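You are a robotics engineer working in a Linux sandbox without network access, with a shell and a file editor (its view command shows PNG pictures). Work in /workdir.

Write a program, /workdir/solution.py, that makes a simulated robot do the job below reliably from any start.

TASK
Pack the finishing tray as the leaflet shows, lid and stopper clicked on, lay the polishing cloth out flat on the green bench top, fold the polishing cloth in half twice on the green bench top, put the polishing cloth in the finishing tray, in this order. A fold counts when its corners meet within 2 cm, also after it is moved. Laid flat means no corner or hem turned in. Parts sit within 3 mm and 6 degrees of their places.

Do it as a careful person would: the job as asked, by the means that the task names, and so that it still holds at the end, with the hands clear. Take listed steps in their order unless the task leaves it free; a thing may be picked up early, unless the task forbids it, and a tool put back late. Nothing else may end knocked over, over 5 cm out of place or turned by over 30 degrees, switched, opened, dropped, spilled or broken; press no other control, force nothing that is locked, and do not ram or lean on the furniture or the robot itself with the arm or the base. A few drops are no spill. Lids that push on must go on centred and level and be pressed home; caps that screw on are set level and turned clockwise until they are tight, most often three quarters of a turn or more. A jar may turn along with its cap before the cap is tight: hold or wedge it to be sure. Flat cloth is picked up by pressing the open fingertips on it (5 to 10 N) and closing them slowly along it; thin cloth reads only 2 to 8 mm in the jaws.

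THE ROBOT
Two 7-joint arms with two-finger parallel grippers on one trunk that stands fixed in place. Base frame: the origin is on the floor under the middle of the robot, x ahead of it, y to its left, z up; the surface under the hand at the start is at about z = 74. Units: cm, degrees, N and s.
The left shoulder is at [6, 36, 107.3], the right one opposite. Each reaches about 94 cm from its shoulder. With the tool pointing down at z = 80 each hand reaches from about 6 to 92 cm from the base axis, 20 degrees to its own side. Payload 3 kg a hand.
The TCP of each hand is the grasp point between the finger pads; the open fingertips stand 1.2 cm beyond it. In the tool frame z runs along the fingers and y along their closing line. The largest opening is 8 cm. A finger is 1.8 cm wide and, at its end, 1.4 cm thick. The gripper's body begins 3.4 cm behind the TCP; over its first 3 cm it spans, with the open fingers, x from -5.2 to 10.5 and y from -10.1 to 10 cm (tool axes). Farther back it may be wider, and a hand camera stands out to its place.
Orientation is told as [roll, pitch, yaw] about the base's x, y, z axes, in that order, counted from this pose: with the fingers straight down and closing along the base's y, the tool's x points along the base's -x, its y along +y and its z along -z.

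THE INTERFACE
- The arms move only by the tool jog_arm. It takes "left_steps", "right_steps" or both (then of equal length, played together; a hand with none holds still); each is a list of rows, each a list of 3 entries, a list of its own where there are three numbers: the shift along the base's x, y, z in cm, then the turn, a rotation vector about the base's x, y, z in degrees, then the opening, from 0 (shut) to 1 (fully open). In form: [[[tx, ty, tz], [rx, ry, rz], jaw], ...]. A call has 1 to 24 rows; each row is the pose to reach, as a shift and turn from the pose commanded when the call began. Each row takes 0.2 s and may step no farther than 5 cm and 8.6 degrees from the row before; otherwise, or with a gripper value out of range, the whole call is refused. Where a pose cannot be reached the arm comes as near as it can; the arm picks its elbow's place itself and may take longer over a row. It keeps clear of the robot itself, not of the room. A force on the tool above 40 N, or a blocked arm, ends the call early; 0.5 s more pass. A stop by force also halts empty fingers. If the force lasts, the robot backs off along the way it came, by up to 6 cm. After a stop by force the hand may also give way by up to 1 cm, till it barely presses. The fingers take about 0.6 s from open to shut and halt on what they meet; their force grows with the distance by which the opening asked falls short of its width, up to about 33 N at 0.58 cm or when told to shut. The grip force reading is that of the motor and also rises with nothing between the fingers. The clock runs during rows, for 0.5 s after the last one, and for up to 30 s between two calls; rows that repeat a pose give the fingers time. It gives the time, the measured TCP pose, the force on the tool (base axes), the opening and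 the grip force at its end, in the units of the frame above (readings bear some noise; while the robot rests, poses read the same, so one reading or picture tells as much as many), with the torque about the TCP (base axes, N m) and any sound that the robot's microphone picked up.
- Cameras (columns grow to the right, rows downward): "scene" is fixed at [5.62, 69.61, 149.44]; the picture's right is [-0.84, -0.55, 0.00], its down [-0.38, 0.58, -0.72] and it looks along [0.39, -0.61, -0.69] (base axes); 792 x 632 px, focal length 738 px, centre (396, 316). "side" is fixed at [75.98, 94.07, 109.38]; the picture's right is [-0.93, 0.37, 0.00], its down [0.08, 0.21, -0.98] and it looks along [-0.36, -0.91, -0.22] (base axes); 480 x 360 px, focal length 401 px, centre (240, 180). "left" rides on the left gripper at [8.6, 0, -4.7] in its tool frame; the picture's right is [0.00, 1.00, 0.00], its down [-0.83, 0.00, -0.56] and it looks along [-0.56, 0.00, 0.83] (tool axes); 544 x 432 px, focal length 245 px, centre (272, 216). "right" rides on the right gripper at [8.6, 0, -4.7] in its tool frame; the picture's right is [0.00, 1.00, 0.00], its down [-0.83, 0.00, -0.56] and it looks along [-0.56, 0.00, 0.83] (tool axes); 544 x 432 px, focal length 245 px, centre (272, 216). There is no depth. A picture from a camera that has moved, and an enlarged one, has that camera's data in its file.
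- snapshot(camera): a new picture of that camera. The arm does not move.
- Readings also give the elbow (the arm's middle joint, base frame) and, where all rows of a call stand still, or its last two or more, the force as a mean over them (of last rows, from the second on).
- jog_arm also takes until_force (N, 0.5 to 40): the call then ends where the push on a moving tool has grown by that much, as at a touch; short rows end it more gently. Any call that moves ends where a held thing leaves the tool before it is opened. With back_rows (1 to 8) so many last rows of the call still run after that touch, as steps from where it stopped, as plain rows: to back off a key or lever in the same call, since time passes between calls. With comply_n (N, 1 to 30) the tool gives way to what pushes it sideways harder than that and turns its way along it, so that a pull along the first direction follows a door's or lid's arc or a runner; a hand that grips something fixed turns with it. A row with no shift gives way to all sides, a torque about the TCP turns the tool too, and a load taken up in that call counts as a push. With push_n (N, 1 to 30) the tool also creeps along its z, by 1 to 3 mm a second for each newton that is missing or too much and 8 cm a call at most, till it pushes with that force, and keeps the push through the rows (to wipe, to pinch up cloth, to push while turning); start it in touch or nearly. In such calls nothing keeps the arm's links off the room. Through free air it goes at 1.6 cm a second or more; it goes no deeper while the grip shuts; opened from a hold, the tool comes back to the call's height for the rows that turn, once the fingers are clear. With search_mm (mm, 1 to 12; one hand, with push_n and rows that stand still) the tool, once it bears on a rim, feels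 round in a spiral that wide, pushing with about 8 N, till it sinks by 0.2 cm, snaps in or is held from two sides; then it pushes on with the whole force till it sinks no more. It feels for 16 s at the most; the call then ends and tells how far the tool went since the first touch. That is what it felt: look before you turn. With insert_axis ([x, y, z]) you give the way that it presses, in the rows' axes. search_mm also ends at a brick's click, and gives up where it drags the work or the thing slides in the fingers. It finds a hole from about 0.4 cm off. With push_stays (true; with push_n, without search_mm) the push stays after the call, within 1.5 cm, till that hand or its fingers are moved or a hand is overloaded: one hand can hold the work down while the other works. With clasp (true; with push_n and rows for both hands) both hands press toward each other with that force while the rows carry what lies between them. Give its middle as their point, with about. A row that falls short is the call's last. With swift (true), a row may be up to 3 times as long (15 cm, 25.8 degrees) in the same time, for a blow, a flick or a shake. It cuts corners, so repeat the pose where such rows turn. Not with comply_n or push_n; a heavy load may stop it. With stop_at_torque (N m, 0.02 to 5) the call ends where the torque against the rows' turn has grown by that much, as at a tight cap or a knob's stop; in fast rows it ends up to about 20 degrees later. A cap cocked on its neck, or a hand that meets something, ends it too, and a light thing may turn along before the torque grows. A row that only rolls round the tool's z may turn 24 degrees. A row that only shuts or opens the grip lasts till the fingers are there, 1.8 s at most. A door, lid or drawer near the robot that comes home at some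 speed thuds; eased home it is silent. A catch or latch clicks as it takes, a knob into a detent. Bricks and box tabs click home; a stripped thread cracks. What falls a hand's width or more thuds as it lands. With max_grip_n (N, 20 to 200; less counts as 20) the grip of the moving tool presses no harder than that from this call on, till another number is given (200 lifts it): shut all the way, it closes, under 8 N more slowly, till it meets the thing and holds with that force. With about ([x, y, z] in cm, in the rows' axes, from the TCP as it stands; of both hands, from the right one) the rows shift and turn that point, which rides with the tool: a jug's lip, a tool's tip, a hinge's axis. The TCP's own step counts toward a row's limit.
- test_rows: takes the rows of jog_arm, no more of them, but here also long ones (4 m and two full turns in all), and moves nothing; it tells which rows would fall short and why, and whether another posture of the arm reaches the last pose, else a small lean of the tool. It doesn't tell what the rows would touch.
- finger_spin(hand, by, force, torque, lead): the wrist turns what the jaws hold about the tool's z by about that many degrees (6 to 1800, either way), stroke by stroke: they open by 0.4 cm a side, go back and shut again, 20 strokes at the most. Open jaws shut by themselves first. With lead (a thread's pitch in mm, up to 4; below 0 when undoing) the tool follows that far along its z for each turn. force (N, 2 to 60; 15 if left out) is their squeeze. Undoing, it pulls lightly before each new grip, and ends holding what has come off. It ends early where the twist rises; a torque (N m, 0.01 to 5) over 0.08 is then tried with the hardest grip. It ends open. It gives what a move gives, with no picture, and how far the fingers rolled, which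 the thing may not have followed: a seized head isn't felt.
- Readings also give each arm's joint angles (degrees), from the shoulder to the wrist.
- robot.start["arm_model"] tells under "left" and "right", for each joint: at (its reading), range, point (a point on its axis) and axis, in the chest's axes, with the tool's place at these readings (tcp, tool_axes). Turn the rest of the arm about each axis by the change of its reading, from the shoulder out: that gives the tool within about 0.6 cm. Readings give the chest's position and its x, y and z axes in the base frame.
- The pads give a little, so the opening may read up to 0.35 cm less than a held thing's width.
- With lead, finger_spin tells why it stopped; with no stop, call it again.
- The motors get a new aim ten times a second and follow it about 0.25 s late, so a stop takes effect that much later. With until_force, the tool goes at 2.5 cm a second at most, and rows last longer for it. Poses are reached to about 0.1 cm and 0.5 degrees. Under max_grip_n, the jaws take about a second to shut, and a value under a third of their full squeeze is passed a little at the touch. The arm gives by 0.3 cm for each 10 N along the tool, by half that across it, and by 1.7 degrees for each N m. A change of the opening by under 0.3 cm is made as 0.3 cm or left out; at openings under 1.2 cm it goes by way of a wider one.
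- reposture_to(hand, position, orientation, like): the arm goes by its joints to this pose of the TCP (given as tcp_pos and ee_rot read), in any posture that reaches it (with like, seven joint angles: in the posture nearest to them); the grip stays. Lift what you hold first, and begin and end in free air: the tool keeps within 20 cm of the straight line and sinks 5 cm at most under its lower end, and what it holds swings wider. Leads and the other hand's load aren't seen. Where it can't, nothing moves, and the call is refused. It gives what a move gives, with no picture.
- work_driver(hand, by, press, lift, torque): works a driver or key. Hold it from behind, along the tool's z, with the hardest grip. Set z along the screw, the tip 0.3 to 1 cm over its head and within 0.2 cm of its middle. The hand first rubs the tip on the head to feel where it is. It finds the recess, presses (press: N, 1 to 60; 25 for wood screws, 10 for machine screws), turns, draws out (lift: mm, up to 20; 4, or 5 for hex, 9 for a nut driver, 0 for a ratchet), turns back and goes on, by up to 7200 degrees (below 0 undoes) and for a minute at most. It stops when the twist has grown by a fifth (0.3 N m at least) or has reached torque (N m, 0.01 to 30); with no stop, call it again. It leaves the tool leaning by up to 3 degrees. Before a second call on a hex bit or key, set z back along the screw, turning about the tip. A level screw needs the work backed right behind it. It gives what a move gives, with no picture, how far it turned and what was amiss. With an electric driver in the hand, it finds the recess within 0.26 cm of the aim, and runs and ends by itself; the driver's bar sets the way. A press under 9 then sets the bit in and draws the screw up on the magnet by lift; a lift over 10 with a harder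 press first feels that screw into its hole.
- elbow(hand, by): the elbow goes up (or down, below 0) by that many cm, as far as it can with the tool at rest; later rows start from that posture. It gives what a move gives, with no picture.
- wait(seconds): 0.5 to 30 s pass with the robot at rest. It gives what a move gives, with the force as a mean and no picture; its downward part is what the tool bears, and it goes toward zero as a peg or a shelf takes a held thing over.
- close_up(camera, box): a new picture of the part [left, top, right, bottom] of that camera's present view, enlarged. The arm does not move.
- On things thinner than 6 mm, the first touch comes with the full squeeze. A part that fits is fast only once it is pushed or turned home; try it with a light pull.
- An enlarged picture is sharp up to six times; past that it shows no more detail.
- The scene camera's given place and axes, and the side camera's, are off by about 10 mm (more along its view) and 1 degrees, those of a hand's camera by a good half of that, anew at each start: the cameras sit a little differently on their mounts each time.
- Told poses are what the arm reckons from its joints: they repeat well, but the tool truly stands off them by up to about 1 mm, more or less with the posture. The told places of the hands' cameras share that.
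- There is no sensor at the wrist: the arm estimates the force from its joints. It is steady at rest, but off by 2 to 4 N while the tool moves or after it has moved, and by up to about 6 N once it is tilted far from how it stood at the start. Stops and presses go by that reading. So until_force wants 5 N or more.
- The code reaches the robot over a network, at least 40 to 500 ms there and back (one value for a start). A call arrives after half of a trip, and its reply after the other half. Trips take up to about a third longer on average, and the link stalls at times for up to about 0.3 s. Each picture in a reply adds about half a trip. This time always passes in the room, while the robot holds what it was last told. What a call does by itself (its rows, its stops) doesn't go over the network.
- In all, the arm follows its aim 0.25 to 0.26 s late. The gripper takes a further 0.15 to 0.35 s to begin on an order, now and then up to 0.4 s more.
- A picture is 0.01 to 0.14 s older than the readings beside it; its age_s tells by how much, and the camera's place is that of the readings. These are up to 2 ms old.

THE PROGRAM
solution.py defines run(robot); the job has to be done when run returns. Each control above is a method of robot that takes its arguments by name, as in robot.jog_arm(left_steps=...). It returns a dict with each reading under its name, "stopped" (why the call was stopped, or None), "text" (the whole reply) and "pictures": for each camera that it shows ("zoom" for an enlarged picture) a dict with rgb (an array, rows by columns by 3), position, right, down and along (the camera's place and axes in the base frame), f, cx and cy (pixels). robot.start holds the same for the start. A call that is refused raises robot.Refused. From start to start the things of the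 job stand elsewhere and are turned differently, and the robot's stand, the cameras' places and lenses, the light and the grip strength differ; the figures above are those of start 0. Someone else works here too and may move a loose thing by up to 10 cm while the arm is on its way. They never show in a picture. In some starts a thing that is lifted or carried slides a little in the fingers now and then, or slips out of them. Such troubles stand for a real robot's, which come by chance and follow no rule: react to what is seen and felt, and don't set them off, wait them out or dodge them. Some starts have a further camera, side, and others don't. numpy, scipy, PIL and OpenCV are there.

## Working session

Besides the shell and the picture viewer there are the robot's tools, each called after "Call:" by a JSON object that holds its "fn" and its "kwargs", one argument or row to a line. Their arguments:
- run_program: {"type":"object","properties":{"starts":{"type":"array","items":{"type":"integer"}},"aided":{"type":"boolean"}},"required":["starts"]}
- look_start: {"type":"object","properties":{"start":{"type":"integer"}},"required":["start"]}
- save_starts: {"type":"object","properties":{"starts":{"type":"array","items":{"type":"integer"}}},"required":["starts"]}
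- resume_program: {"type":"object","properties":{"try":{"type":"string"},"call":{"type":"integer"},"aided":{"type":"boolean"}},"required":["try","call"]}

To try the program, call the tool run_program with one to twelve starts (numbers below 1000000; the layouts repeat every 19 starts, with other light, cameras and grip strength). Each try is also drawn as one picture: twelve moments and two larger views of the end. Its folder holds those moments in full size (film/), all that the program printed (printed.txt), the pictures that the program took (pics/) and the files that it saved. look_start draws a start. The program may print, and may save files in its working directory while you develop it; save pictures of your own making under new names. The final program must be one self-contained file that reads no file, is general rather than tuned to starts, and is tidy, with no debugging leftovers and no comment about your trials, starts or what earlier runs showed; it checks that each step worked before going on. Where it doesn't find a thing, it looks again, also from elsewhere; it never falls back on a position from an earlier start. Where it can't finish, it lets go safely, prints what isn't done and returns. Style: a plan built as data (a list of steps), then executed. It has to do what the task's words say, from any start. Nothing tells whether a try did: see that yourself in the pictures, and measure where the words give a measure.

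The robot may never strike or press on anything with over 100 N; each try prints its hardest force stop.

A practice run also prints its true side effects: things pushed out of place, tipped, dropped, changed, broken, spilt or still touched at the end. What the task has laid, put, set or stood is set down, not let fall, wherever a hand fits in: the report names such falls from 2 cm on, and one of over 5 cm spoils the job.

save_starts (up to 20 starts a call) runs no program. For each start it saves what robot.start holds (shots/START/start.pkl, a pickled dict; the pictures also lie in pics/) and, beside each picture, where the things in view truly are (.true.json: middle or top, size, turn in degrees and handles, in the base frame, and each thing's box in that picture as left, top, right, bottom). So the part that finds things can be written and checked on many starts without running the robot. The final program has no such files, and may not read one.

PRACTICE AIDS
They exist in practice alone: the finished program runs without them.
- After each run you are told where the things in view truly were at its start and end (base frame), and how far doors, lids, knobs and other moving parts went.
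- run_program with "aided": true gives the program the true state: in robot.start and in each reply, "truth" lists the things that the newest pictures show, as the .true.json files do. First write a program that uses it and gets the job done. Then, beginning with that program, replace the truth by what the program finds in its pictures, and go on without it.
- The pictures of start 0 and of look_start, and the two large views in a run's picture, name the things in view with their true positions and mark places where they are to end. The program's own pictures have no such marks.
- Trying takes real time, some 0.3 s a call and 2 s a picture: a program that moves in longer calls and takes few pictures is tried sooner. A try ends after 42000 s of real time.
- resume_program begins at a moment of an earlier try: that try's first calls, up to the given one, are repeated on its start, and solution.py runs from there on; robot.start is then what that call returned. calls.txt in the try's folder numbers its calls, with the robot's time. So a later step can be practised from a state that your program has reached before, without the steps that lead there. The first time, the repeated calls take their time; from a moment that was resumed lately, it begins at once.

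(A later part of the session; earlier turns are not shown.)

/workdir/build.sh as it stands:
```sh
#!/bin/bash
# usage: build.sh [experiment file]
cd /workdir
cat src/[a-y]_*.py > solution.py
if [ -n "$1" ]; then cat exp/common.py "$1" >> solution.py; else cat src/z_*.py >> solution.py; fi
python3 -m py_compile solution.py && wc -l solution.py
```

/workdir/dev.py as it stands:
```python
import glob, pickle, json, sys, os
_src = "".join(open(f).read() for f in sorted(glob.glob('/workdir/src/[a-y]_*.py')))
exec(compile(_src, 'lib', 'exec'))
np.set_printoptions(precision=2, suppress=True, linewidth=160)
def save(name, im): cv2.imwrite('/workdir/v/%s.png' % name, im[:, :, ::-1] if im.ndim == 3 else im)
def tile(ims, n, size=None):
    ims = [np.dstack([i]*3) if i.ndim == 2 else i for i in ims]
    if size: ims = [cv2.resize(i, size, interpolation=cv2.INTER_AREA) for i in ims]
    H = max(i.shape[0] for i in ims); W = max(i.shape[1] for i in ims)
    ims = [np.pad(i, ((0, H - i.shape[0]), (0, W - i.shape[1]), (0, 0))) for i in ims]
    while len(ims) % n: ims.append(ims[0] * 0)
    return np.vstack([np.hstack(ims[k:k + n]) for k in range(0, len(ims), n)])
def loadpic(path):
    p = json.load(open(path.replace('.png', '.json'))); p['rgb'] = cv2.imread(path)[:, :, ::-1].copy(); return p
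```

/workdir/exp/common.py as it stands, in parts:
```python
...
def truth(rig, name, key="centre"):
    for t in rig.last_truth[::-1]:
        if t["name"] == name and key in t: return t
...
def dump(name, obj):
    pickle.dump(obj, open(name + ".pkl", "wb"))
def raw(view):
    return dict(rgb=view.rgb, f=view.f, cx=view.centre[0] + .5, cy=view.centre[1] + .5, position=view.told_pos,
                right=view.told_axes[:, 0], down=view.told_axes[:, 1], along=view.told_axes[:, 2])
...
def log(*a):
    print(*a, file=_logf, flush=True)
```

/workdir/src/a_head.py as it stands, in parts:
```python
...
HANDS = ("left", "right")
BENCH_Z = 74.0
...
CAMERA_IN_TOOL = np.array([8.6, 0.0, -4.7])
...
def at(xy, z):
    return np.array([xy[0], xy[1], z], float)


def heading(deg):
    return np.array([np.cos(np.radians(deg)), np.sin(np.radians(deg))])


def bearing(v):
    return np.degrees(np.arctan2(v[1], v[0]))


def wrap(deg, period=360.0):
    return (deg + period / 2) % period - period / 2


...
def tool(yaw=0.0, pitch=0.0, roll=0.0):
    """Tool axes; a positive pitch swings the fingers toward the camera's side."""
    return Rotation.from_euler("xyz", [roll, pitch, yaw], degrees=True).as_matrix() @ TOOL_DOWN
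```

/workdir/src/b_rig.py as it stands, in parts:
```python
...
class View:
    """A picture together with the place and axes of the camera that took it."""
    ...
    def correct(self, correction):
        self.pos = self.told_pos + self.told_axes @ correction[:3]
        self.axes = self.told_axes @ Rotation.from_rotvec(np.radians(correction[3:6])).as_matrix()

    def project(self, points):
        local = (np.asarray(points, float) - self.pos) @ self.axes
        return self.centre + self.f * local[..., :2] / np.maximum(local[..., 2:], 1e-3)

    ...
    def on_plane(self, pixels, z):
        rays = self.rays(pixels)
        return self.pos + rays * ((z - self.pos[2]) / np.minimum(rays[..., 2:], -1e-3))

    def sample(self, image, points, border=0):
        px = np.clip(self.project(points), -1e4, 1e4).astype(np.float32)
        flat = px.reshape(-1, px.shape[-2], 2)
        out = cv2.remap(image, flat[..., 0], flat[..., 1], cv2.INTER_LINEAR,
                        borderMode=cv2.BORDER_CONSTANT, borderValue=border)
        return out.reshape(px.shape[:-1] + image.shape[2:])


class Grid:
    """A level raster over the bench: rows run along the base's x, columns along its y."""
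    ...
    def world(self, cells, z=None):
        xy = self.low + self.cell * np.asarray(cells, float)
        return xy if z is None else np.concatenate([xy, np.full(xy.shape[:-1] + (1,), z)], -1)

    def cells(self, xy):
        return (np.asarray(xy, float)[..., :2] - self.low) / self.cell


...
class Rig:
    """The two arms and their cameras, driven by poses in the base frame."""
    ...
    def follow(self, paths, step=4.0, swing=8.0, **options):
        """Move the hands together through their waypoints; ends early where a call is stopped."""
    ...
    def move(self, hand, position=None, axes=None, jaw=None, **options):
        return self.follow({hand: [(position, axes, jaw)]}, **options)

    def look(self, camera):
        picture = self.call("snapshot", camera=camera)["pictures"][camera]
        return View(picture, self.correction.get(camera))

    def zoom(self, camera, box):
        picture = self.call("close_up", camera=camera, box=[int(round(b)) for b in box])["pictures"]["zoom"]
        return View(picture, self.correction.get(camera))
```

View /workdir/v/a.png

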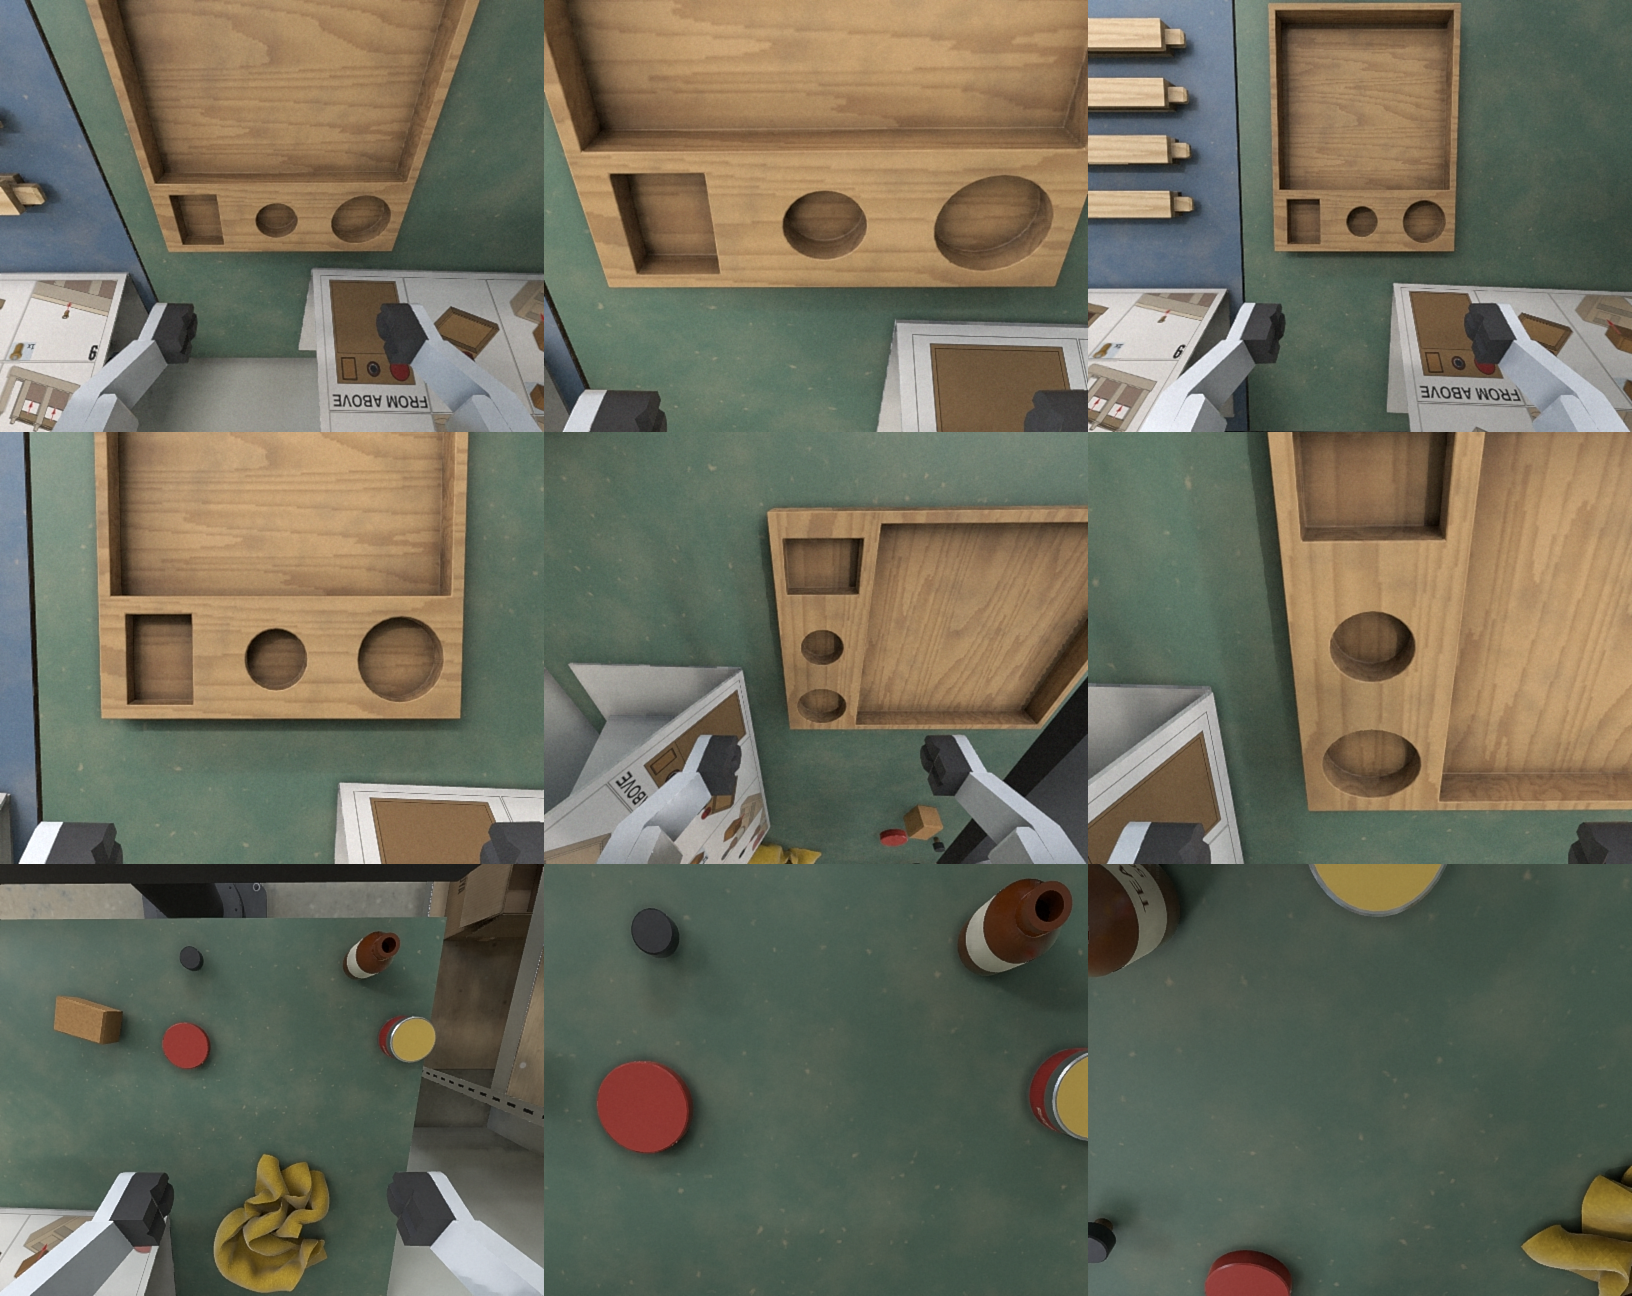

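```bash
cd /workdir; cat > src/c_see.py <<'EOF'


# ---------------------------------------------------------------- colours and calibration

def hsv(rgb, blur=0.8):
    """Hue in degrees, saturation and value from 0 to 1."""
    smooth = cv2.GaussianBlur(rgb.astype(np.float32) / 255, (0, 0), blur)
    return np.moveaxis(cv2.cvtColor(smooth, cv2.COLOR_RGB2HSV), -1, 0)


def is_bench(rgb):
    hue, sat, val = hsv(rgb, 2.0)
    return (hue > 75) & (hue < 190) & (sat > 0.1) & (val > 0.08)


def bench_texture(view, grid):
    """The bench's speckle as seen from straight above, and where it is in view."""
    points = grid.points(BENCH_Z)
    seen = cv2.erode(is_bench(view.rgb).astype(np.uint8), np.ones((5, 5), np.uint8))
    seen = view.sample(seen, points) > 0
    grey = np.log(view.sample(view.rgb[..., :2].astype(np.float32).mean(-1), points) + 8)
    weight = seen.astype(np.float32)
    coarse = cv2.GaussianBlur(grey * weight, (0, 0), 8) / (cv2.GaussianBlur(weight, (0, 0), 8) + 1e-4)
    return cv2.GaussianBlur((grey - coarse) * weight, (0, 0), 1.2), seen


def peak(score):
    """The best place in a score image, to a fraction of a cell."""
    r, c = np.unravel_index(np.argmax(score), score.shape)
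    if not (0 < r < score.shape[0] - 1 and 0 < c < score.shape[1] - 1):
        return None
    lines = (score[r - 1:r + 2, c], score[r, c - 1:c + 2])
    return np.array([r, c]) + [0.5 * (a - z) / min(a - 2 * m + z, -1e-9) for a, m, z in lines]


def speckle_matches(views, grid, reach, half=24):
    """Pixel pairs (view, pixel, view, pixel) that show the same spot of the bench."""
    maps = [bench_texture(v, grid) for v in views]
    whole = [cv2.erode(seen.astype(np.uint8), np.ones((2 * half + 1,) * 2, np.uint8)) > 0 for _, seen in maps]
    wide = half + int(reach / grid.cell)
    matches = []
    for i in range(len(views)):
        for j in range(i):
            for r in range(wide, grid.shape[0] - wide, 28):
                for c in range(wide, grid.shape[1] - wide, 28):
                    if not (whole[i][r, c] and whole[j][r, c]):
                        continue
                    score = cv2.matchTemplate(maps[j][0][r - wide:r + wide + 1, c - wide:c + wide + 1],
                                              maps[i][0][r - half:r + half + 1, c - half:c + half + 1],
                                              cv2.TM_CCOEFF_NORMED)
                    best = peak(score) if score.max() > 0.45 else None
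                    if best is not None:
                        spots = grid.world([[r, c], np.array([r, c]) + best - (wide - half)], BENCH_Z)
                        matches.append((i, views[i].project(spots[0]), j, views[j].project(spots[1])))
    return matches


def fit_mount(views, centre):
    """The camera's offset on its mount that makes the views agree, the misfit and the match count."""
    grid = Grid(np.array(centre[:2]) - 20, np.array(centre[:2]) + 20, 0.1)
    correction = np.zeros(6)
    for reach, tolerance in ((3.5, 0.3), (1.0, 0.06), (0.5, 0.04)):
        matches = speckle_matches(views, grid, reach)
        if len(matches) < 20:
            return correction, np.inf, len(matches)
        first, a, second, b = (np.array(column) for column in zip(*matches))

        def misfit(trial):
            gaps = np.zeros((len(matches), 2))
            for k, view in enumerate(views):
                view.correct(trial)
                gaps[first == k] += view.on_plane(a[first == k], BENCH_Z)[:, :2]
                gaps[second == k] -= view.on_plane(b[second == k], BENCH_Z)[:, :2]
            return np.concatenate([gaps.ravel(), 0.05 * trial])

        correction = optimize.least_squares(misfit, correction, loss="cauchy", f_scale=tolerance).x
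        error = np.median(np.abs(misfit(correction)))
    return correction, error, len(matches)
EOF
cat > t1.py <<'EOF'
from dev import *
import time
for run in ['003_start0','003_start2','003_start10','003_start11']:
    d=pickle.load(open(f'runs/{run}/cal.pkl','rb'))
    T={(t['name'],'top' in t):t for t in d['truth']}
    tray=np.array(T['finishing tray',True]['top'])
    cs={}
    for h,c in (('left',[tray[0]+3,25]),('right',[tray[0]+3,tray[1]+18])):
        for sel in (0,1):
            t=time.time(); V=[View(p) for p in d[h][sel::2]]
            r=fit_mount(V,c); cs[h]=r[0]; print(run,h,sel,r[0],round(r[1],3),r[2],round(time.time()-t,1))
    d['corr']=cs; pickle.dump(d,open(f'runs/{run}/cal2.pkl','wb'))
EOF
python3 t1.py
```

```text
003_start0 left 0 [ 0.1  -0.37 -1.25  0.1   0.25 -0.06] 0.032 355 0.6
003_start0 left 1 [-0.03 -0.24 -1.46  0.33  0.5  -0.41] 0.02 160 0.4
003_start0 right 0 [ 0.12 -0.41 -0.36  0.58  0.03  0.19] 0.01 504 0.7
003_start0 right 1 [ 0.07 -0.41 -0.56  0.6   0.12  0.15] 0.01 223 0.5
003_start2 left 0 [ 0.4  -0.24 -0.68  0.35 -0.85  0.25] 0.018 415 0.6
003_start2 left 1 [ 0.32 -0.2  -0.46  0.4  -0.71 -0.08] 0.013 228 0.5
003_start2 right 0 [-0.56  0.25  1.   -0.37  0.5  -0.44] 0.031 461 0.7
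003_start2 right 1 [-0.61  0.26  1.18 -0.33  0.64 -0.44] 0.022 190 0.5
003_start10 left 0 [-0.54 -0.05  1.64 -0.79  0.26 -0.59] 0.035 499 0.7
003_start10 left 1 [-0.53 -0.08  2.02 -0.87  0.26 -0.77] 0.023 202 0.4
003_start10 right 0 [-0.78 -0.34 -1.51  0.12 -0.2  -0.32] 0.031 444 0.6
003_start10 right 1 [-0.77 -0.36 -1.68  0.08 -0.21 -0.23] 0.016 204 0.5
003_start11 left 0 [ 0.55 -0.1   0.56 -0.79 -0.08 -0.8 ] 0.021 366 0.5
003_start11 left 1 [ 0.45 -0.11  0.59 -0.81  0.1  -0.62] 0.012 79 0.3
003_start11 right 0 [-0.13  0.29  0.74  0.41  0.68 -0.27] 0.016 432 0.6
003_start11 right 1 [-0.12  0.32  0.88  0.51  0.65  0.02] 0.01 203 0.4
```

```bash
cd /workdir; cat > t1.py <<'EOF'
from dev import *
import time
for run in ['003_start0','003_start2','003_start10','003_start11']:
    d=pickle.load(open(f'runs/{run}/cal.pkl','rb'))
    T={(t['name'],'top' in t):t for t in d['truth']}
    tray=np.array(T['finishing tray',True]['top'])
    for h,c in (('left',[tray[0]+3,25]),('right',[tray[0]+3,tray[1]+18])):
        V=[View(p) for p in d[h]]
        r=fit_mount(V,c)
        grid = Grid(np.array(c[:2]) - 20, np.array(c[:2]) + 20, 0.1)
        M=[m for m in speckle_matches(V,grid,0.6) if m[0]//2!=m[2]//2]
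        first, a, second, b = (np.array(column) for column in zip(*M))
        def misfit(p,mask):
            p=p*mask
            gaps = np.zeros((len(M), 2))
            for k, v in enumerate(V):
                v.correct(p[:6])
                def und(px):
                    x=(px-v.centre)/v.f*(1+p[6]/100)+p[9:11]/100; x=x*(1+p[7]/100*(x**2).sum(1,keepdims=True)); return v.centre+v.f*x
                gaps[first == k] += v.on_plane(und(a[first == k]), BENCH_Z+p[8])[:, :2]
                gaps[second == k] -= v.on_plane(und(b[second == k]), BENCH_Z+p[8])[:, :2]
            return np.concatenate([gaps.ravel(), 0.01 * p])
        print(run,h,len(M))
        for extra in ([0,0,0,0,0],[1,0,0,0,0],[0,1,0,0,0],[1,1,0,0,0],[1,1,1,0,0]):
            mask=np.r_[np.ones(6),extra]
            p=optimize.least_squares(misfit,np.r_[r[0],np.zeros(5)],loss='cauchy',f_scale=0.04,args=(mask,)).x*mask
            print('   ',p[:9],round(np.median(np.abs(misfit(p,mask))),4))
EOF
python3 t1.py
```

```text
003_start0 left 945
    [ 0.04 -0.31 -1.33  0.2   0.36 -0.27  0.    0.    0.  ] 0.0274
    [ 0.04 -0.31 -1.33  0.2   0.36 -0.27  0.01  0.    0.  ] 0.0274
    [ 0.03 -0.29 -1.58  0.24  0.38 -0.29 -0.   -2.15  0.  ] 0.0273
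    [ 0.03 -0.29 -1.57  0.24  0.38 -0.29 -0.07 -2.16  0.  ] 0.0272
    [ 0.02 -0.23 -1.64  0.31  0.4  -0.3   0.3  -2.68  0.05] 0.0248
003_start0 right 1302
    [ 0.11 -0.41 -0.38  0.57  0.05  0.18  0.    0.    0.  ] 0.0101
    [ 0.11 -0.41 -0.38  0.58  0.05  0.18  0.03  0.    0.  ] 0.0101
    [ 0.12 -0.41 -0.32  0.57  0.04  0.19  0.    0.47  0.  ] 0.01
    [ 0.12 -0.41 -0.32  0.57  0.04  0.19  0.03  0.46  0.  ] 0.0099
    [ 0.13 -0.4  -0.32  0.59  0.02  0.22  0.14  0.31  0.02] 0.0098
003_start2 left 1190
    [ 0.36 -0.22 -0.56  0.37 -0.79  0.11  0.    0.    0.  ] 0.0164
    [ 0.37 -0.22 -0.59  0.37 -0.79  0.12  0.22  0.    0.  ] 0.0162
    [ 0.36 -0.23 -0.49  0.35 -0.78  0.11  0.    0.48  0.  ] 0.0162
    [ 0.36 -0.24 -0.49  0.35 -0.79  0.13  0.28  0.69  0.  ] 0.0162
    [ 0.34 -0.17 -0.53  0.44 -0.75  0.02  0.6   0.36  0.05] 0.0141
003_start2 right 1184
    [-0.56  0.25  1.09 -0.36  0.52 -0.42  0.    0.    0.  ] 0.0285
    [-0.55  0.26  1.07 -0.34  0.5  -0.43  0.65  0.    0.  ] 0.0277
    [-0.56  0.26  0.98 -0.34  0.52 -0.43  0.   -1.01  0.  ] 0.0286
    [-0.55  0.25  1.09 -0.34  0.49 -0.43  0.67  0.17  0.  ] 0.0275
    [-0.58  0.22  1.02 -0.38  0.55 -0.55  0.38  0.1  -0.04] 0.0271
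003_start10 left 1214
    [-0.52 -0.05  1.85 -0.81  0.23 -0.57  0.    0.    0.  ] 0.0274
    [-0.52 -0.11  1.62 -0.93  0.24 -0.61 -2.1   0.    0.  ] 0.0257
    [-0.53 -0.08  1.91 -0.86  0.25 -0.61  0.    1.06  0.  ] 0.0288
    [-0.52 -0.09  1.39 -0.88  0.24 -0.57 -2.74 -2.59  0.  ] 0.0247
    [-0.53 -0.13  1.34 -0.92  0.25 -0.61 -2.63 -2.22 -0.04] 0.0245
003_start10 right 1198
    [-0.76 -0.34 -1.55  0.12 -0.22 -0.3   0.    0.    0.  ] 0.0244
    [-0.75 -0.34 -1.53  0.13 -0.24 -0.29  0.38  0.    0.  ] 0.0243
    [-0.77 -0.33 -1.66  0.14 -0.21 -0.3   0.   -1.2   0.  ] 0.0243
    [-0.76 -0.33 -1.62  0.14 -0.23 -0.3   0.31 -0.93  0.  ] 0.0241
    [-0.71 -0.27 -1.46  0.2  -0.3  -0.15  0.42 -1.23  0.06] 0.0235
003_start11 left 679
    [ 0.53 -0.1   0.53 -0.79 -0.04 -0.85  0.    0.    0.  ] 0.0187
    [ 0.53 -0.11  0.53 -0.81 -0.04 -0.84 -0.24  0.    0.  ] 0.0187
    [ 0.53 -0.12  0.61 -0.83 -0.04 -0.81  0.    0.53  0.  ] 0.0186
    [ 0.53 -0.12  0.6  -0.83 -0.04 -0.81 -0.06  0.46  0.  ] 0.0185
    [ 0.53 -0.1   0.59 -0.81 -0.04 -0.81 -0.02  0.43  0.01] 0.0187
003_start11 right 1160
    [-0.1   0.3   0.88  0.44  0.61 -0.14  0.    0.    0.  ] 0.0139
    [-0.09  0.32  0.94  0.5   0.58 -0.09  0.9   0.    0.  ] 0.0124
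    [-0.1   0.32  0.7   0.48  0.61 -0.14  0.   -2.    0.  ] 0.013
    [-0.09  0.32  0.89  0.5   0.59 -0.09  0.81 -0.37  0.  ] 0.0123
    [-0.11  0.24  0.86  0.41  0.61 -0.11  0.62 -0.09 -0.08] 0.012
```

```bash
cd /workdir; cat > t2.py <<'EOF'
from dev import *
ims=[]
for run in ['003_start0','003_start2','003_start10','003_start11']:
    d=pickle.load(open(f'runs/{run}/cal.pkl','rb'))
    T={(t['name'],'top' in t):t for t in d['truth']}
    tray=np.array(T['finishing tray',True]['top'])+[3.5,0,0]
    cs={h:fit_mount([View(p) for p in d[h]],c)[0] for h,c in (('left',[tray[0],25]),('right',[tray[0],tray[1]+18]))}
    d['corr']=cs; pickle.dump(d,open(f'runs/{run}/cal2.pkl','wb'))
    g=Grid(tray[:2]+[5,-13],tray[:2]+[17,13],0.03)
    for k in (1,3):
        v=View(d['tray'][k],cs['right']); im=v.sample(v.rgb,g.points(76.8))
        for x in (6,7,8,9,10,11,12,13,14,15,16):
            r=int(g.cells(tray[:2]+[x,0])[0]); im[r,::6]=(0,0,255)
        for y in range(-12,13):
            c=int(g.cells(tray[:2]+[0,y])[1]); im[::6,c]=(255,0,0) if y%5==0 else (0,0,255)
        ims.append(im)
save('a',tile(ims,2))
EOF
python3 t2.py
```

```text
(no output)
```

View /workdir/v/a.png

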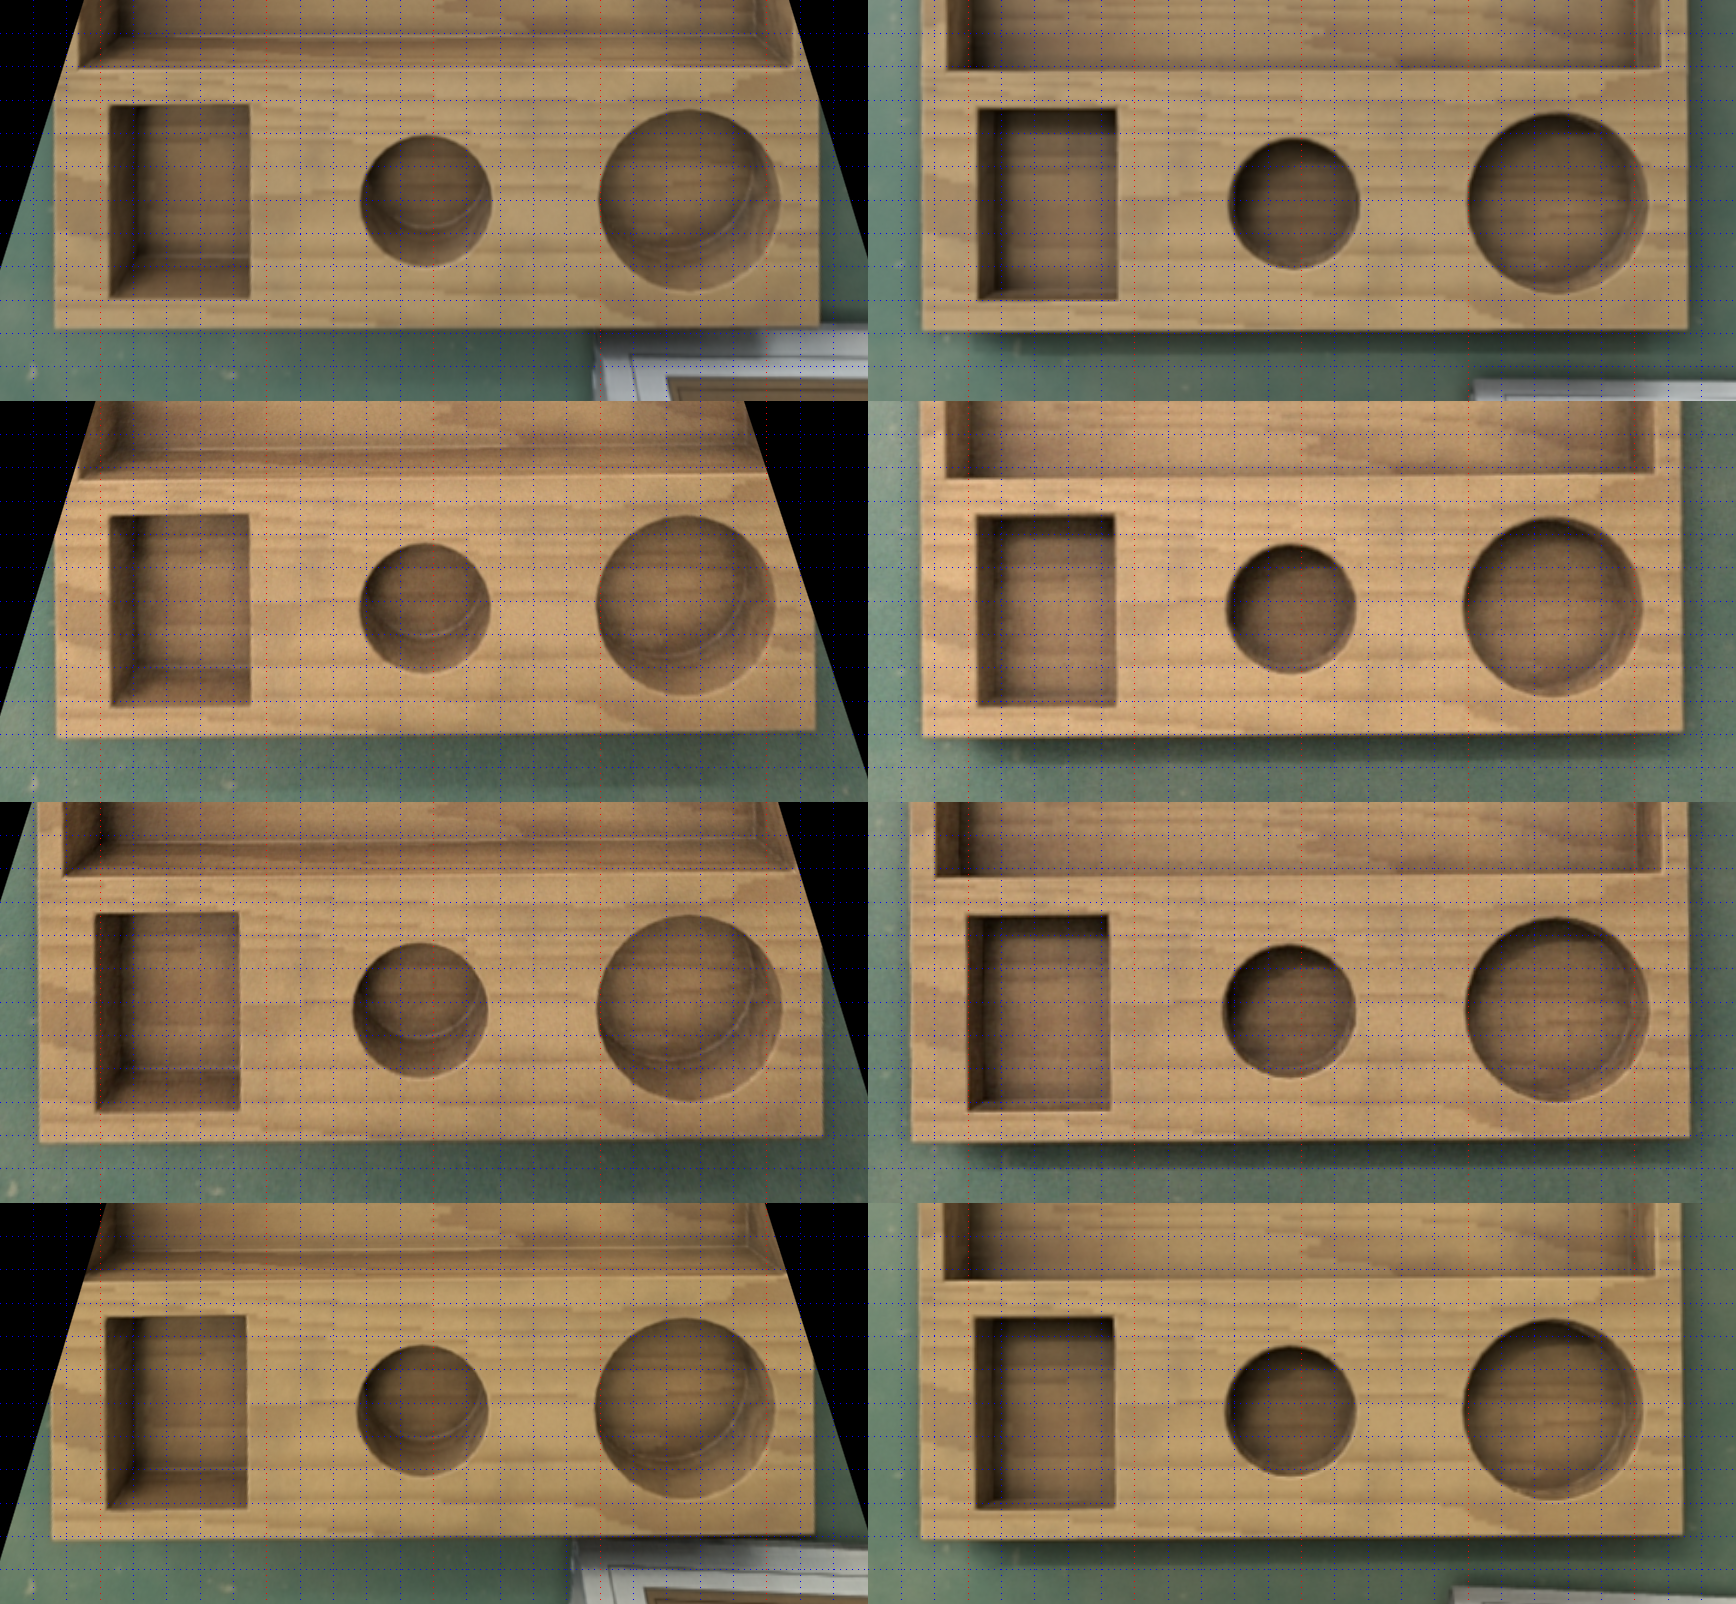

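```bash
cd /workdir; cat > t3.py <<'EOF'
from dev import *
import collections
S=collections.defaultdict(list)
for i in range(19):
    s=pickle.load(open(f'shots/{i}/start.pkl','rb'))
    for cam in HANDS:
        rgb=s['pictures'][cam]['rgb']; b=is_bench(rgb)
        med=np.median(rgb[b],0); S['bench'].append(np.r_[med/med[1]*100,med[1]])
        gain=np.array([0.72,1,0.84])/(med/med[1])
        bal=np.clip(rgb*gain,0,255).astype(np.uint8)
        H=hsv(bal)
        S['benchhsv'].append(np.r_[np.percentile(H[0][b],[2,98]),100*np.percentile(H[1][b],[2,98])])
        for t in json.load(open(f'shots/{i}/pics/000_{cam}.true.json'))['things']:
            if 'box' not in t: continue
            l,tp,r,bt=t['box']
            if l<2 or tp<2 or r>541 or bt>290 or t['name'] in('leaflet',): continue
            m=np.zeros(b.shape,bool); w,h=r-l,bt-tp; m[tp+h//3:bt-h//3,l+w//3:r-w//3]=1
            if 'bottle'in t['name'] and 'oil' in t['name']: m[tp:bt,l:r]=1; m&=(H[1]>0.45)&((H[0]<35)|(H[0]>340))
            if m.sum()>3: S[t['name']].append([np.median(wrap(H[0][m])),100*np.median(H[1][m]),100*np.median(H[2][m])/(med[1]/255)])
for k,v in S.items():
    v=np.array(v); print(k,len(v),'min',v.min(0),'med',np.median(v,0),'max',v.max(0))
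EOF
python3 t3.py
```

```text
bench 38 min [ 75.   100.    81.58  62.  ] med [ 82.51 100.    87.03  79.  ] max [ 89.32 100.    92.   106.  ]
benchhsv 38 min [121.13 148.07  14.25  31.08] med [131.79 151.66  22.9   32.42] max [135.09 154.78  24.56  34.87]
wax tin 8 min [ 56.09  47.   136.11] med [ 57.76  51.01 150.5 ] max [ 62.7   53.76 159.63]
teak oil bottle 10 min [27.39 54.73 60.49] med [27.97 62.1  70.95] max [28.52 65.7  82.27]
cork rubbing block 15 min [42.56 43.14 87.82] med [ 43.94  45.46 126.36] max [ 46.48  47.99 142.05]
wax tin lid 10 min [  6.38  55.92 103.98] med [  6.85  60.9  126.05] max [  7.54  65.58 147.02]
bottle stopper 13 min [-176.43   16.72   38.26] med [173.65  18.22  46.92] max [177.49  20.05  66.11]
polishing cloth 12 min [54.56 54.92 87.38] med [ 55.87  61.78 104.34] max [ 57.13  66.63 122.42]
```

```bash
cd /workdir; cat > exp/e1.py <<'EOF'
def eye(point, yaw, pitch):
    A = tool(yaw, pitch)
    return np.array(point) - A @ CAMERA_IN_TOOL, A
def run(robot):
    rig = Rig(robot); rig.last_truth = robot.start["truth"]
    data = {"left": [], "right": [], "tray": [], "parts": {}, "over": {}}
    rig.follow({"left": [([46, 24, 112], tool(0, 20), 1)], "right": [([46, -26, 112], tool(0, 20), 1)]})
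    for h in HANDS: data["over"][h] = raw(rig.look(h))
    tray = np.array(truth(rig, "finishing tray", "top")["top"]) + [3.5, 0, 0]
    cx = max(tray[0] - 3, 42)
    C = {"left": np.array([cx, tray[1] + 60]), "right": np.array([cx, tray[1] + 16])}
    data["centre"] = C
    for d, z, yaw, pitch in [((2, 0), 108, 0, 25), ((2, -8), 87, 0, 0), ((2, 8), 87, 0, 0), ((0, 6), 89, -75, 10), ((2, 0), 88, 0, 30), ((0, -6), 89, 75, 10)]:
        rig.follow({h: [(at(C[h] + d, z), tool(yaw, pitch), 1)] for h in HANDS})
        for h in HANDS:
            data[h].append(raw(rig.look(h)))
    rig.move("left", [45, 45, 108], tool(0))
    P = tray + [11, 0, 2.2]
    for d, yaw, pitch in [((-3, 0, 24), 0, 20), ((-11, 0, 17), 0, 0)]:
        rig.move("right", *eye(P + d, yaw, pitch))
        data["tray"].append(raw(rig.look("right")))
    for name in ["wax tin", "wax tin lid", "teak oil bottle", "bottle stopper", "cork rubbing block"]:
        c = np.array(truth(rig, name)["centre"])
        if np.linalg.norm(c[:2] - [6, -36]) > 74: continue
        yaw = bearing(c[:2] - [6, -36])
        data["parts"][name] = []
        for back, pitch in ((3, 20), (12, 0)):
            rig.move("right", *eye(at(c[:2] - back * heading(yaw), 95), yaw, pitch))
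            v = rig.look("right"); px = v.project(c)
            data["parts"][name].append(raw(rig.zoom("right", [px[0] - 85, px[1] - 68, px[0] + 85, px[1] + 68])))
    data["truth"] = rig.last_truth
    dump("cal", data)
EOF
./build.sh exp/e1.py
```

```text
325 solution.py
```

Call:
{"fn": "run_program", "kwargs": {
  "starts": [2,10,12,16],
  "aided": true
}}

```text
start 2: the program ran to its end; ended at 31 s after 32 calls; force stops 0; side effects: none; picture: runs/004_start2/film.png
truly, at the start (base frame, cm): wax tin middle [40.1, 36.7, 76.0], turned -25.0 degrees; teak oil bottle middle [66.0, 49.0, 78.1], turned 96.0 degrees; cork rubbing block middle [61.5, 20.6, 75.8], turned 120.0 degrees; wax tin lid middle [49.4, 39.3, 74.6], turned -59.0 degrees; bottle stopper middle [46.2, 15.9, 75.2], turned -52.0 degrees; polishing cloth middle [70.7, 36.4, 75.8], its own corners [[63.7, 42.3, 74.1], [58.7, 35.1, 75.8], [78.6, 32.0, 74.0], [72.4, 45.9, 74.1]], 24% lying open; green bench top top [63.5, 5.0, 74.0], turned -90.0 degrees; finishing tray top [48.5, -28.0, 74.6], turned -90.0 degrees; leaflet middle [82.1, 0.1, 87.3], turned -89.0 degrees; finishing tray middle [52.0, -28.0, 75.4], turned -90.0 degrees
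truly, at the end (base frame, cm): wax tin middle [40.1, 36.7, 76.0], turned -25.0 degrees; teak oil bottle middle [66.0, 49.0, 78.1], turned 96.0 degrees; cork rubbing block middle [61.5, 20.6, 75.8], turned 120.0 degrees; wax tin lid middle [49.4, 39.3, 74.6], turned -59.0 degrees; bottle stopper middle [46.2, 15.9, 75.2], turned -52.0 degrees; polishing cloth middle [70.7, 36.4, 75.8], its own corners [[63.7, 42.3, 74.1], [58.7, 35.1, 75.8], [78.6, 32.0, 74.0], [72.4, 45.9, 74.1]], 24% lying open; green bench top top [63.5, 5.0, 74.0], turned -90.0 degrees; finishing tray top [48.5, -28.0, 74.6], turned -90.0 degrees; leaflet middle [82.1, 0.1, 87.3], turned -89.0 degrees

start 10: the program ran to its end; ended at 41 s after 44 calls; force stops 0; side effects: none; picture: runs/004_start10/film.png
truly, at the start (base frame, cm): wax tin middle [36.2, 40.7, 76.0], turned 96.0 degrees; teak oil bottle middle [27.4, 34.9, 78.1], turned 171.0 degrees; cork rubbing block middle [33.9, 2.5, 75.8], turned 162.0 degrees; wax tin lid middle [37.2, 13.6, 74.6], turned -70.0 degrees; bottle stopper middle [27.2, 15.5, 75.2], turned 50.0 degrees; polishing cloth middle [64.7, 24.9, 76.0], its own corners [[59.7, 30.5, 74.1], [53.0, 23.3, 74.5], [71.5, 25.0, 74.1], [72.9, 33.8, 74.1]], 25% lying open; green bench top top [53.5, -5.0, 74.0], turned -90.0 degrees; finishing tray top [38.5, -38.0, 74.6], turned -90.0 degrees; leaflet middle [72.4, -13.3, 87.3], turned -92.0 degrees; finishing tray middle [42.0, -38.0, 75.4], turned -90.0 degrees
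truly, at the end (base frame, cm): wax tin middle [36.2, 40.7, 76.0], turned 96.0 degrees; teak oil bottle middle [27.4, 34.9, 78.1], turned 171.0 degrees; cork rubbing block middle [33.9, 2.5, 75.8], turned 162.0 degrees; wax tin lid middle [37.2, 13.6, 74.6], turned -70.0 degrees; bottle stopper middle [27.2, 15.5, 75.2], turned 50.0 degrees; polishing cloth middle [64.7, 24.9, 76.0], its own corners [[59.7, 30.5, 74.1], [53.0, 23.3, 74.5], [71.5, 25.0, 74.1], [72.9, 33.8, 74.1]], 25% lying open; green bench top top [53.5, -5.0, 74.0], turned -90.0 degrees; finishing tray top [38.5, -38.0, 74.6], turned -90.0 degrees; leaflet middle [72.4, -13.3, 87.3], turned -92.0 degrees; finishing tray middle [42.0, -38.0, 75.4], turned -90.0 degrees

start 12: the program ran to its end; ended at 48 s after 56 calls; force stops 0; side effects: none; picture: runs/004_start12/film.png
truly, at the start (base frame, cm): wax tin middle [32.9, -5.3, 76.0], turned 95.0 degrees; teak oil bottle middle [32.7, 13.3, 78.1], turned -168.0 degrees; cork rubbing block middle [24.9, 10.2, 75.8], turned -106.0 degrees; wax tin lid middle [21.8, -0.5, 74.6], turned -54.0 degrees; bottle stopper middle [25.7, 18.1, 75.2], turned 164.0 degrees; polishing cloth middle [59.1, 15.1, 75.9], its own corners [[54.6, 22.0, 74.1], [48.0, 15.9, 74.6], [68.3, 9.9, 74.1], [66.8, 23.0, 74.1]], 24% lying open; green bench top top [48.5, -15.0, 74.0], turned -90.0 degrees; finishing tray top [33.5, -48.0, 74.6], turned -90.0 degrees; leaflet middle [67.1, -21.7, 87.3], turned -91.0 degrees; finishing tray middle [37.0, -48.0, 75.4], turned -90.0 degrees
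truly, at the end (base frame, cm): wax tin middle [32.9, -5.3, 76.0], turned 95.0 degrees; teak oil bottle middle [32.7, 13.3, 78.1], turned -168.0 degrees; cork rubbing block middle [24.9, 10.2, 75.8], turned -106.0 degrees; wax tin lid middle [21.8, -0.5, 74.6], turned -54.0 degrees; bottle stopper middle [25.7, 18.1, 75.2], turned 164.0 degrees; polishing cloth middle [59.1, 15.1, 75.9], its own corners [[54.6, 22.0, 74.1], [48.0, 15.9, 74.6], [68.3, 9.9, 74.1], [66.8, 23.0, 74.1]], 24% lying open; green bench top top [48.5, -15.0, 74.0], turned -90.0 degrees; finishing tray top [33.5, -48.0, 74.6], turned -90.0 degrees; water bottle middle [36.0, 82.5, 105.4], turned 0.0 degrees

start 16: the program ran to its end; ended at 45 s after 56 calls; force stops 0; side effects: none; picture: runs/004_start16/film.png
truly, at the start (base frame, cm): wax tin middle [41.6, 20.6, 76.0], turned 119.0 degrees; teak oil bottle middle [51.8, 2.2, 78.1], turned -103.0 degrees; cork rubbing block middle [45.7, -1.2, 75.8], turned -177.0 degrees; wax tin lid middle [29.9, 21.5, 74.6], turned -63.0 degrees; bottle stopper middle [39.3, 5.8, 75.2], turned -41.0 degrees; polishing cloth middle [68.3, 22.1, 76.0], its own corners [[62.3, 25.0, 74.1], [61.0, 17.2, 76.3], [74.5, 25.9, 74.1], [72.0, 32.5, 74.1]], 24% lying open; green bench top top [58.5, -10.0, 74.0], turned -90.0 degrees; finishing tray top [43.5, -43.0, 74.6], turned -90.0 degrees; leaflet middle [75.5, -19.2, 87.3], turned -94.0 degrees; finishing tray middle [47.0, -43.0, 75.4], turned -90.0 degrees
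truly, at the end (base frame, cm): wax tin middle [41.6, 20.6, 76.0], turned 119.0 degrees; teak oil bottle middle [51.8, 2.2, 78.1], turned -103.0 degrees; cork rubbing block middle [45.7, -1.2, 75.8], turned -177.0 degrees; wax tin lid middle [29.9, 21.5, 74.6], turned -63.0 degrees; bottle stopper middle [39.3, 5.8, 75.2], turned -41.0 degrees; polishing cloth middle [68.3, 22.1, 76.0], its own corners [[62.3, 25.0, 74.1], [61.0, 17.2, 76.3], [74.5, 25.9, 74.1], [72.0, 32.5, 74.1]], 24% lying open; green bench top top [58.5, -10.0, 74.0], turned -90.0 degrees; finishing tray top [43.5, -43.0, 74.6], turned -90.0 degrees; leaflet middle [75.5, -19.2, 87.3], turned -94.0 degrees; finishing tray middle [47.0, -43.0, 75.4], turned -90.0 degrees
```

```bash
cd /workdir; cat > t1.py <<'EOF'
from dev import *
import time
for run in ['004_start2','004_start10','004_start12','004_start16']:
    d=pickle.load(open(f'runs/{run}/cal.pkl','rb')); d['corr']={}
    for h in HANDS:
        c=d['centre'][h]
        V=[View(p) for p in d[h]]
        r=fit_mount(V,c); d['corr'][h]=r[0]
        grid = Grid(np.array(c[:2]) - 20, np.array(c[:2]) + 20, 0.1)
        M=speckle_matches(V,grid,0.6)
        first, a, second, b = (np.array(column) for column in zip(*M))
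        def misfit(p,mask):
            p=p*mask
            gaps = np.zeros((len(M), 2))
            for k, v in enumerate(V):
                v.correct(p[:6])
                def und(px):
                    x=(px-v.centre)/v.f*(1+p[6]/100)+p[9:11]/100; x=x*(1+p[7]/100*(x**2).sum(1,keepdims=True)); return v.centre+v.f*x
                gaps[first == k] += v.on_plane(und(a[first == k]), BENCH_Z+p[8])[:, :2]
                gaps[second == k] -= v.on_plane(und(b[second == k]), BENCH_Z+p[8])[:, :2]
            return np.concatenate([gaps.ravel(), 0.01 * p])
        print(run,h,len(M))
        for extra in ([0,0,0,0,0],[1,0,0,0,0],[1,1,0,0,0],[1,1,1,1,1]):
            mask=np.r_[np.ones(6),extra]
            p=optimize.least_squares(misfit,np.r_[r[0],np.zeros(5)],loss='cauchy',f_scale=0.04,args=(mask,)).x*mask
            print('   ',p,round(np.median(np.abs(misfit(p,mask))),4))
    pickle.dump(d,open(f'runs/{run}/cal2.pkl','wb'))
EOF
python3 t1.py; grep -h "reach" runs/004*/log.txt | cut -c1-300
```

```text
004_start2 left 570
    [ 0.35 -0.23 -0.49  0.4  -0.81 -0.18  0.    0.    0.    0.    0.  ] 0.0164
    [ 0.35 -0.23 -0.49  0.4  -0.81 -0.18  0.02  0.    0.    0.    0.  ] 0.0166
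    [ 0.35 -0.23 -0.47  0.4  -0.81 -0.18  0.05  0.17  0.    0.    0.  ] 0.0163
    [ 0.35 -0.2  -0.48  0.54 -0.73 -0.18  0.11  0.27  0.04 -0.13  0.2 ] 0.0138
004_start2 right 579
    [-0.49  0.23  0.95 -0.33  0.34  0.02  0.    0.    0.    0.    0.  ] 0.0335
    [-0.46  0.24  1.04 -0.31  0.29  0.03  0.5   0.    0.    0.    0.  ] 0.0321
    [-0.46  0.24  1.07 -0.3   0.3   0.02  0.52  0.28  0.    0.    0.  ] 0.0324
    [-0.48  0.21  1.04 -0.47  0.28  0.05  0.24  0.12 -0.04  0.09 -0.29] 0.0317
004_start10 left 888
    [-0.21 -0.01  0.86 -0.8  -0.43  0.25  0.    0.    0.    0.    0.  ] 0.0266
    [-0.21 -0.01  0.89 -0.79 -0.43  0.25  0.18  0.    0.    0.    0.  ] 0.0265
    [-0.21 -0.01  0.91 -0.79 -0.43  0.25  0.19  0.18  0.    0.    0.  ] 0.0265
    [-0.2  -0.08  0.95 -0.87 -0.21  0.2   0.06  0.03 -0.1  -0.44 -0.05] 0.0182
004_start10 right 509
    [-0.67 -0.38 -0.94  0.04 -0.41  0.09  0.    0.    0.    0.    0.  ] 0.0305
    [-0.67 -0.38 -0.97  0.04 -0.39  0.09 -0.14  0.    0.    0.    0.  ] 0.0301
    [-0.67 -0.38 -0.9   0.04 -0.4   0.07 -0.05  0.58  0.    0.    0.  ] 0.0296
    [-0.66 -0.35 -0.89  0.16 -0.31  0.04  0.14  0.52  0.05 -0.23  0.2 ] 0.0298
004_start12 left 700
    [-0.02  0.3   0.13 -0.71  0.2   0.22  0.    0.    0.    0.    0.  ] 0.0247
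    [-0.02  0.3   0.12 -0.71  0.2   0.22 -0.07  0.    0.    0.    0.  ] 0.0245
    [-0.02  0.3   0.1  -0.71  0.2   0.22 -0.09 -0.13  0.    0.    0.  ] 0.0247
    [-0.02  0.36  0.02 -0.83  0.14  0.22 -0.21 -0.1   0.09  0.11 -0.34] 0.0218
004_start12 right 640
    [-0.22 -0.08 -0.98 -0.04 -0.12 -0.74  0.    0.    0.    0.    0.  ] 0.0112
    [-0.22 -0.08 -0.97 -0.04 -0.13 -0.74  0.03  0.    0.    0.    0.  ] 0.0113
    [-0.22 -0.08 -0.94 -0.04 -0.13 -0.75  0.06  0.23  0.    0.    0.  ] 0.0111
    [-0.22 -0.1  -0.93 -0.05 -0.11 -0.74  0.04  0.14 -0.03 -0.04  0.01] 0.0106
004_start16 left 590
    [ 0.37  0.11  0.96 -0.05  0.57  0.65  0.    0.    0.    0.    0.  ] 0.0235
    [ 0.37  0.11  0.99 -0.04  0.57  0.65  0.19  0.    0.    0.    0.  ] 0.0238
    [ 0.37  0.11  0.98 -0.04  0.57  0.65  0.17 -0.11  0.    0.    0.  ] 0.0235
    [ 0.37  0.15  0.93 -0.1   0.65  0.63  0.1  -0.11  0.06 -0.15 -0.18] 0.0222
004_start16 right 682
    [-0.08  0.27 -0.66 -0.33  0.65  0.3   0.    0.    0.    0.    0.  ] 0.0211
    [-0.07  0.27 -0.62 -0.33  0.63  0.3   0.24  0.    0.    0.    0.  ] 0.0211
    [-0.07  0.27 -0.6  -0.33  0.63  0.3   0.25  0.09  0.    0.    0.  ] 0.0214
    [-0.09  0.26 -0.65 -0.48  0.53  0.32 -0.02  0.17 -0.02  0.24 -0.27] 0.0203
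```

```bash
cd /workdir; python3 -c "
from dev import *
ims=[]
for run in ['004_start12','004_start16']:
    d=pickle.load(open(f'runs/{run}/cal2.pkl','rb'))
    for k in (0,1):
        ims+=[v[k]['rgb'][:,56:-56] for n,v in d['parts'].items()]
d=pickle.load(open('runs/004_start12/cal2.pkl','rb'))
save('a',tile(ims,5,(320,320)))
save('b',tile([d['over'][h]['rgb'] for h in HANDS]+[p['rgb'] for p in d['tray']],2))
"
```

```text
(no output)
```

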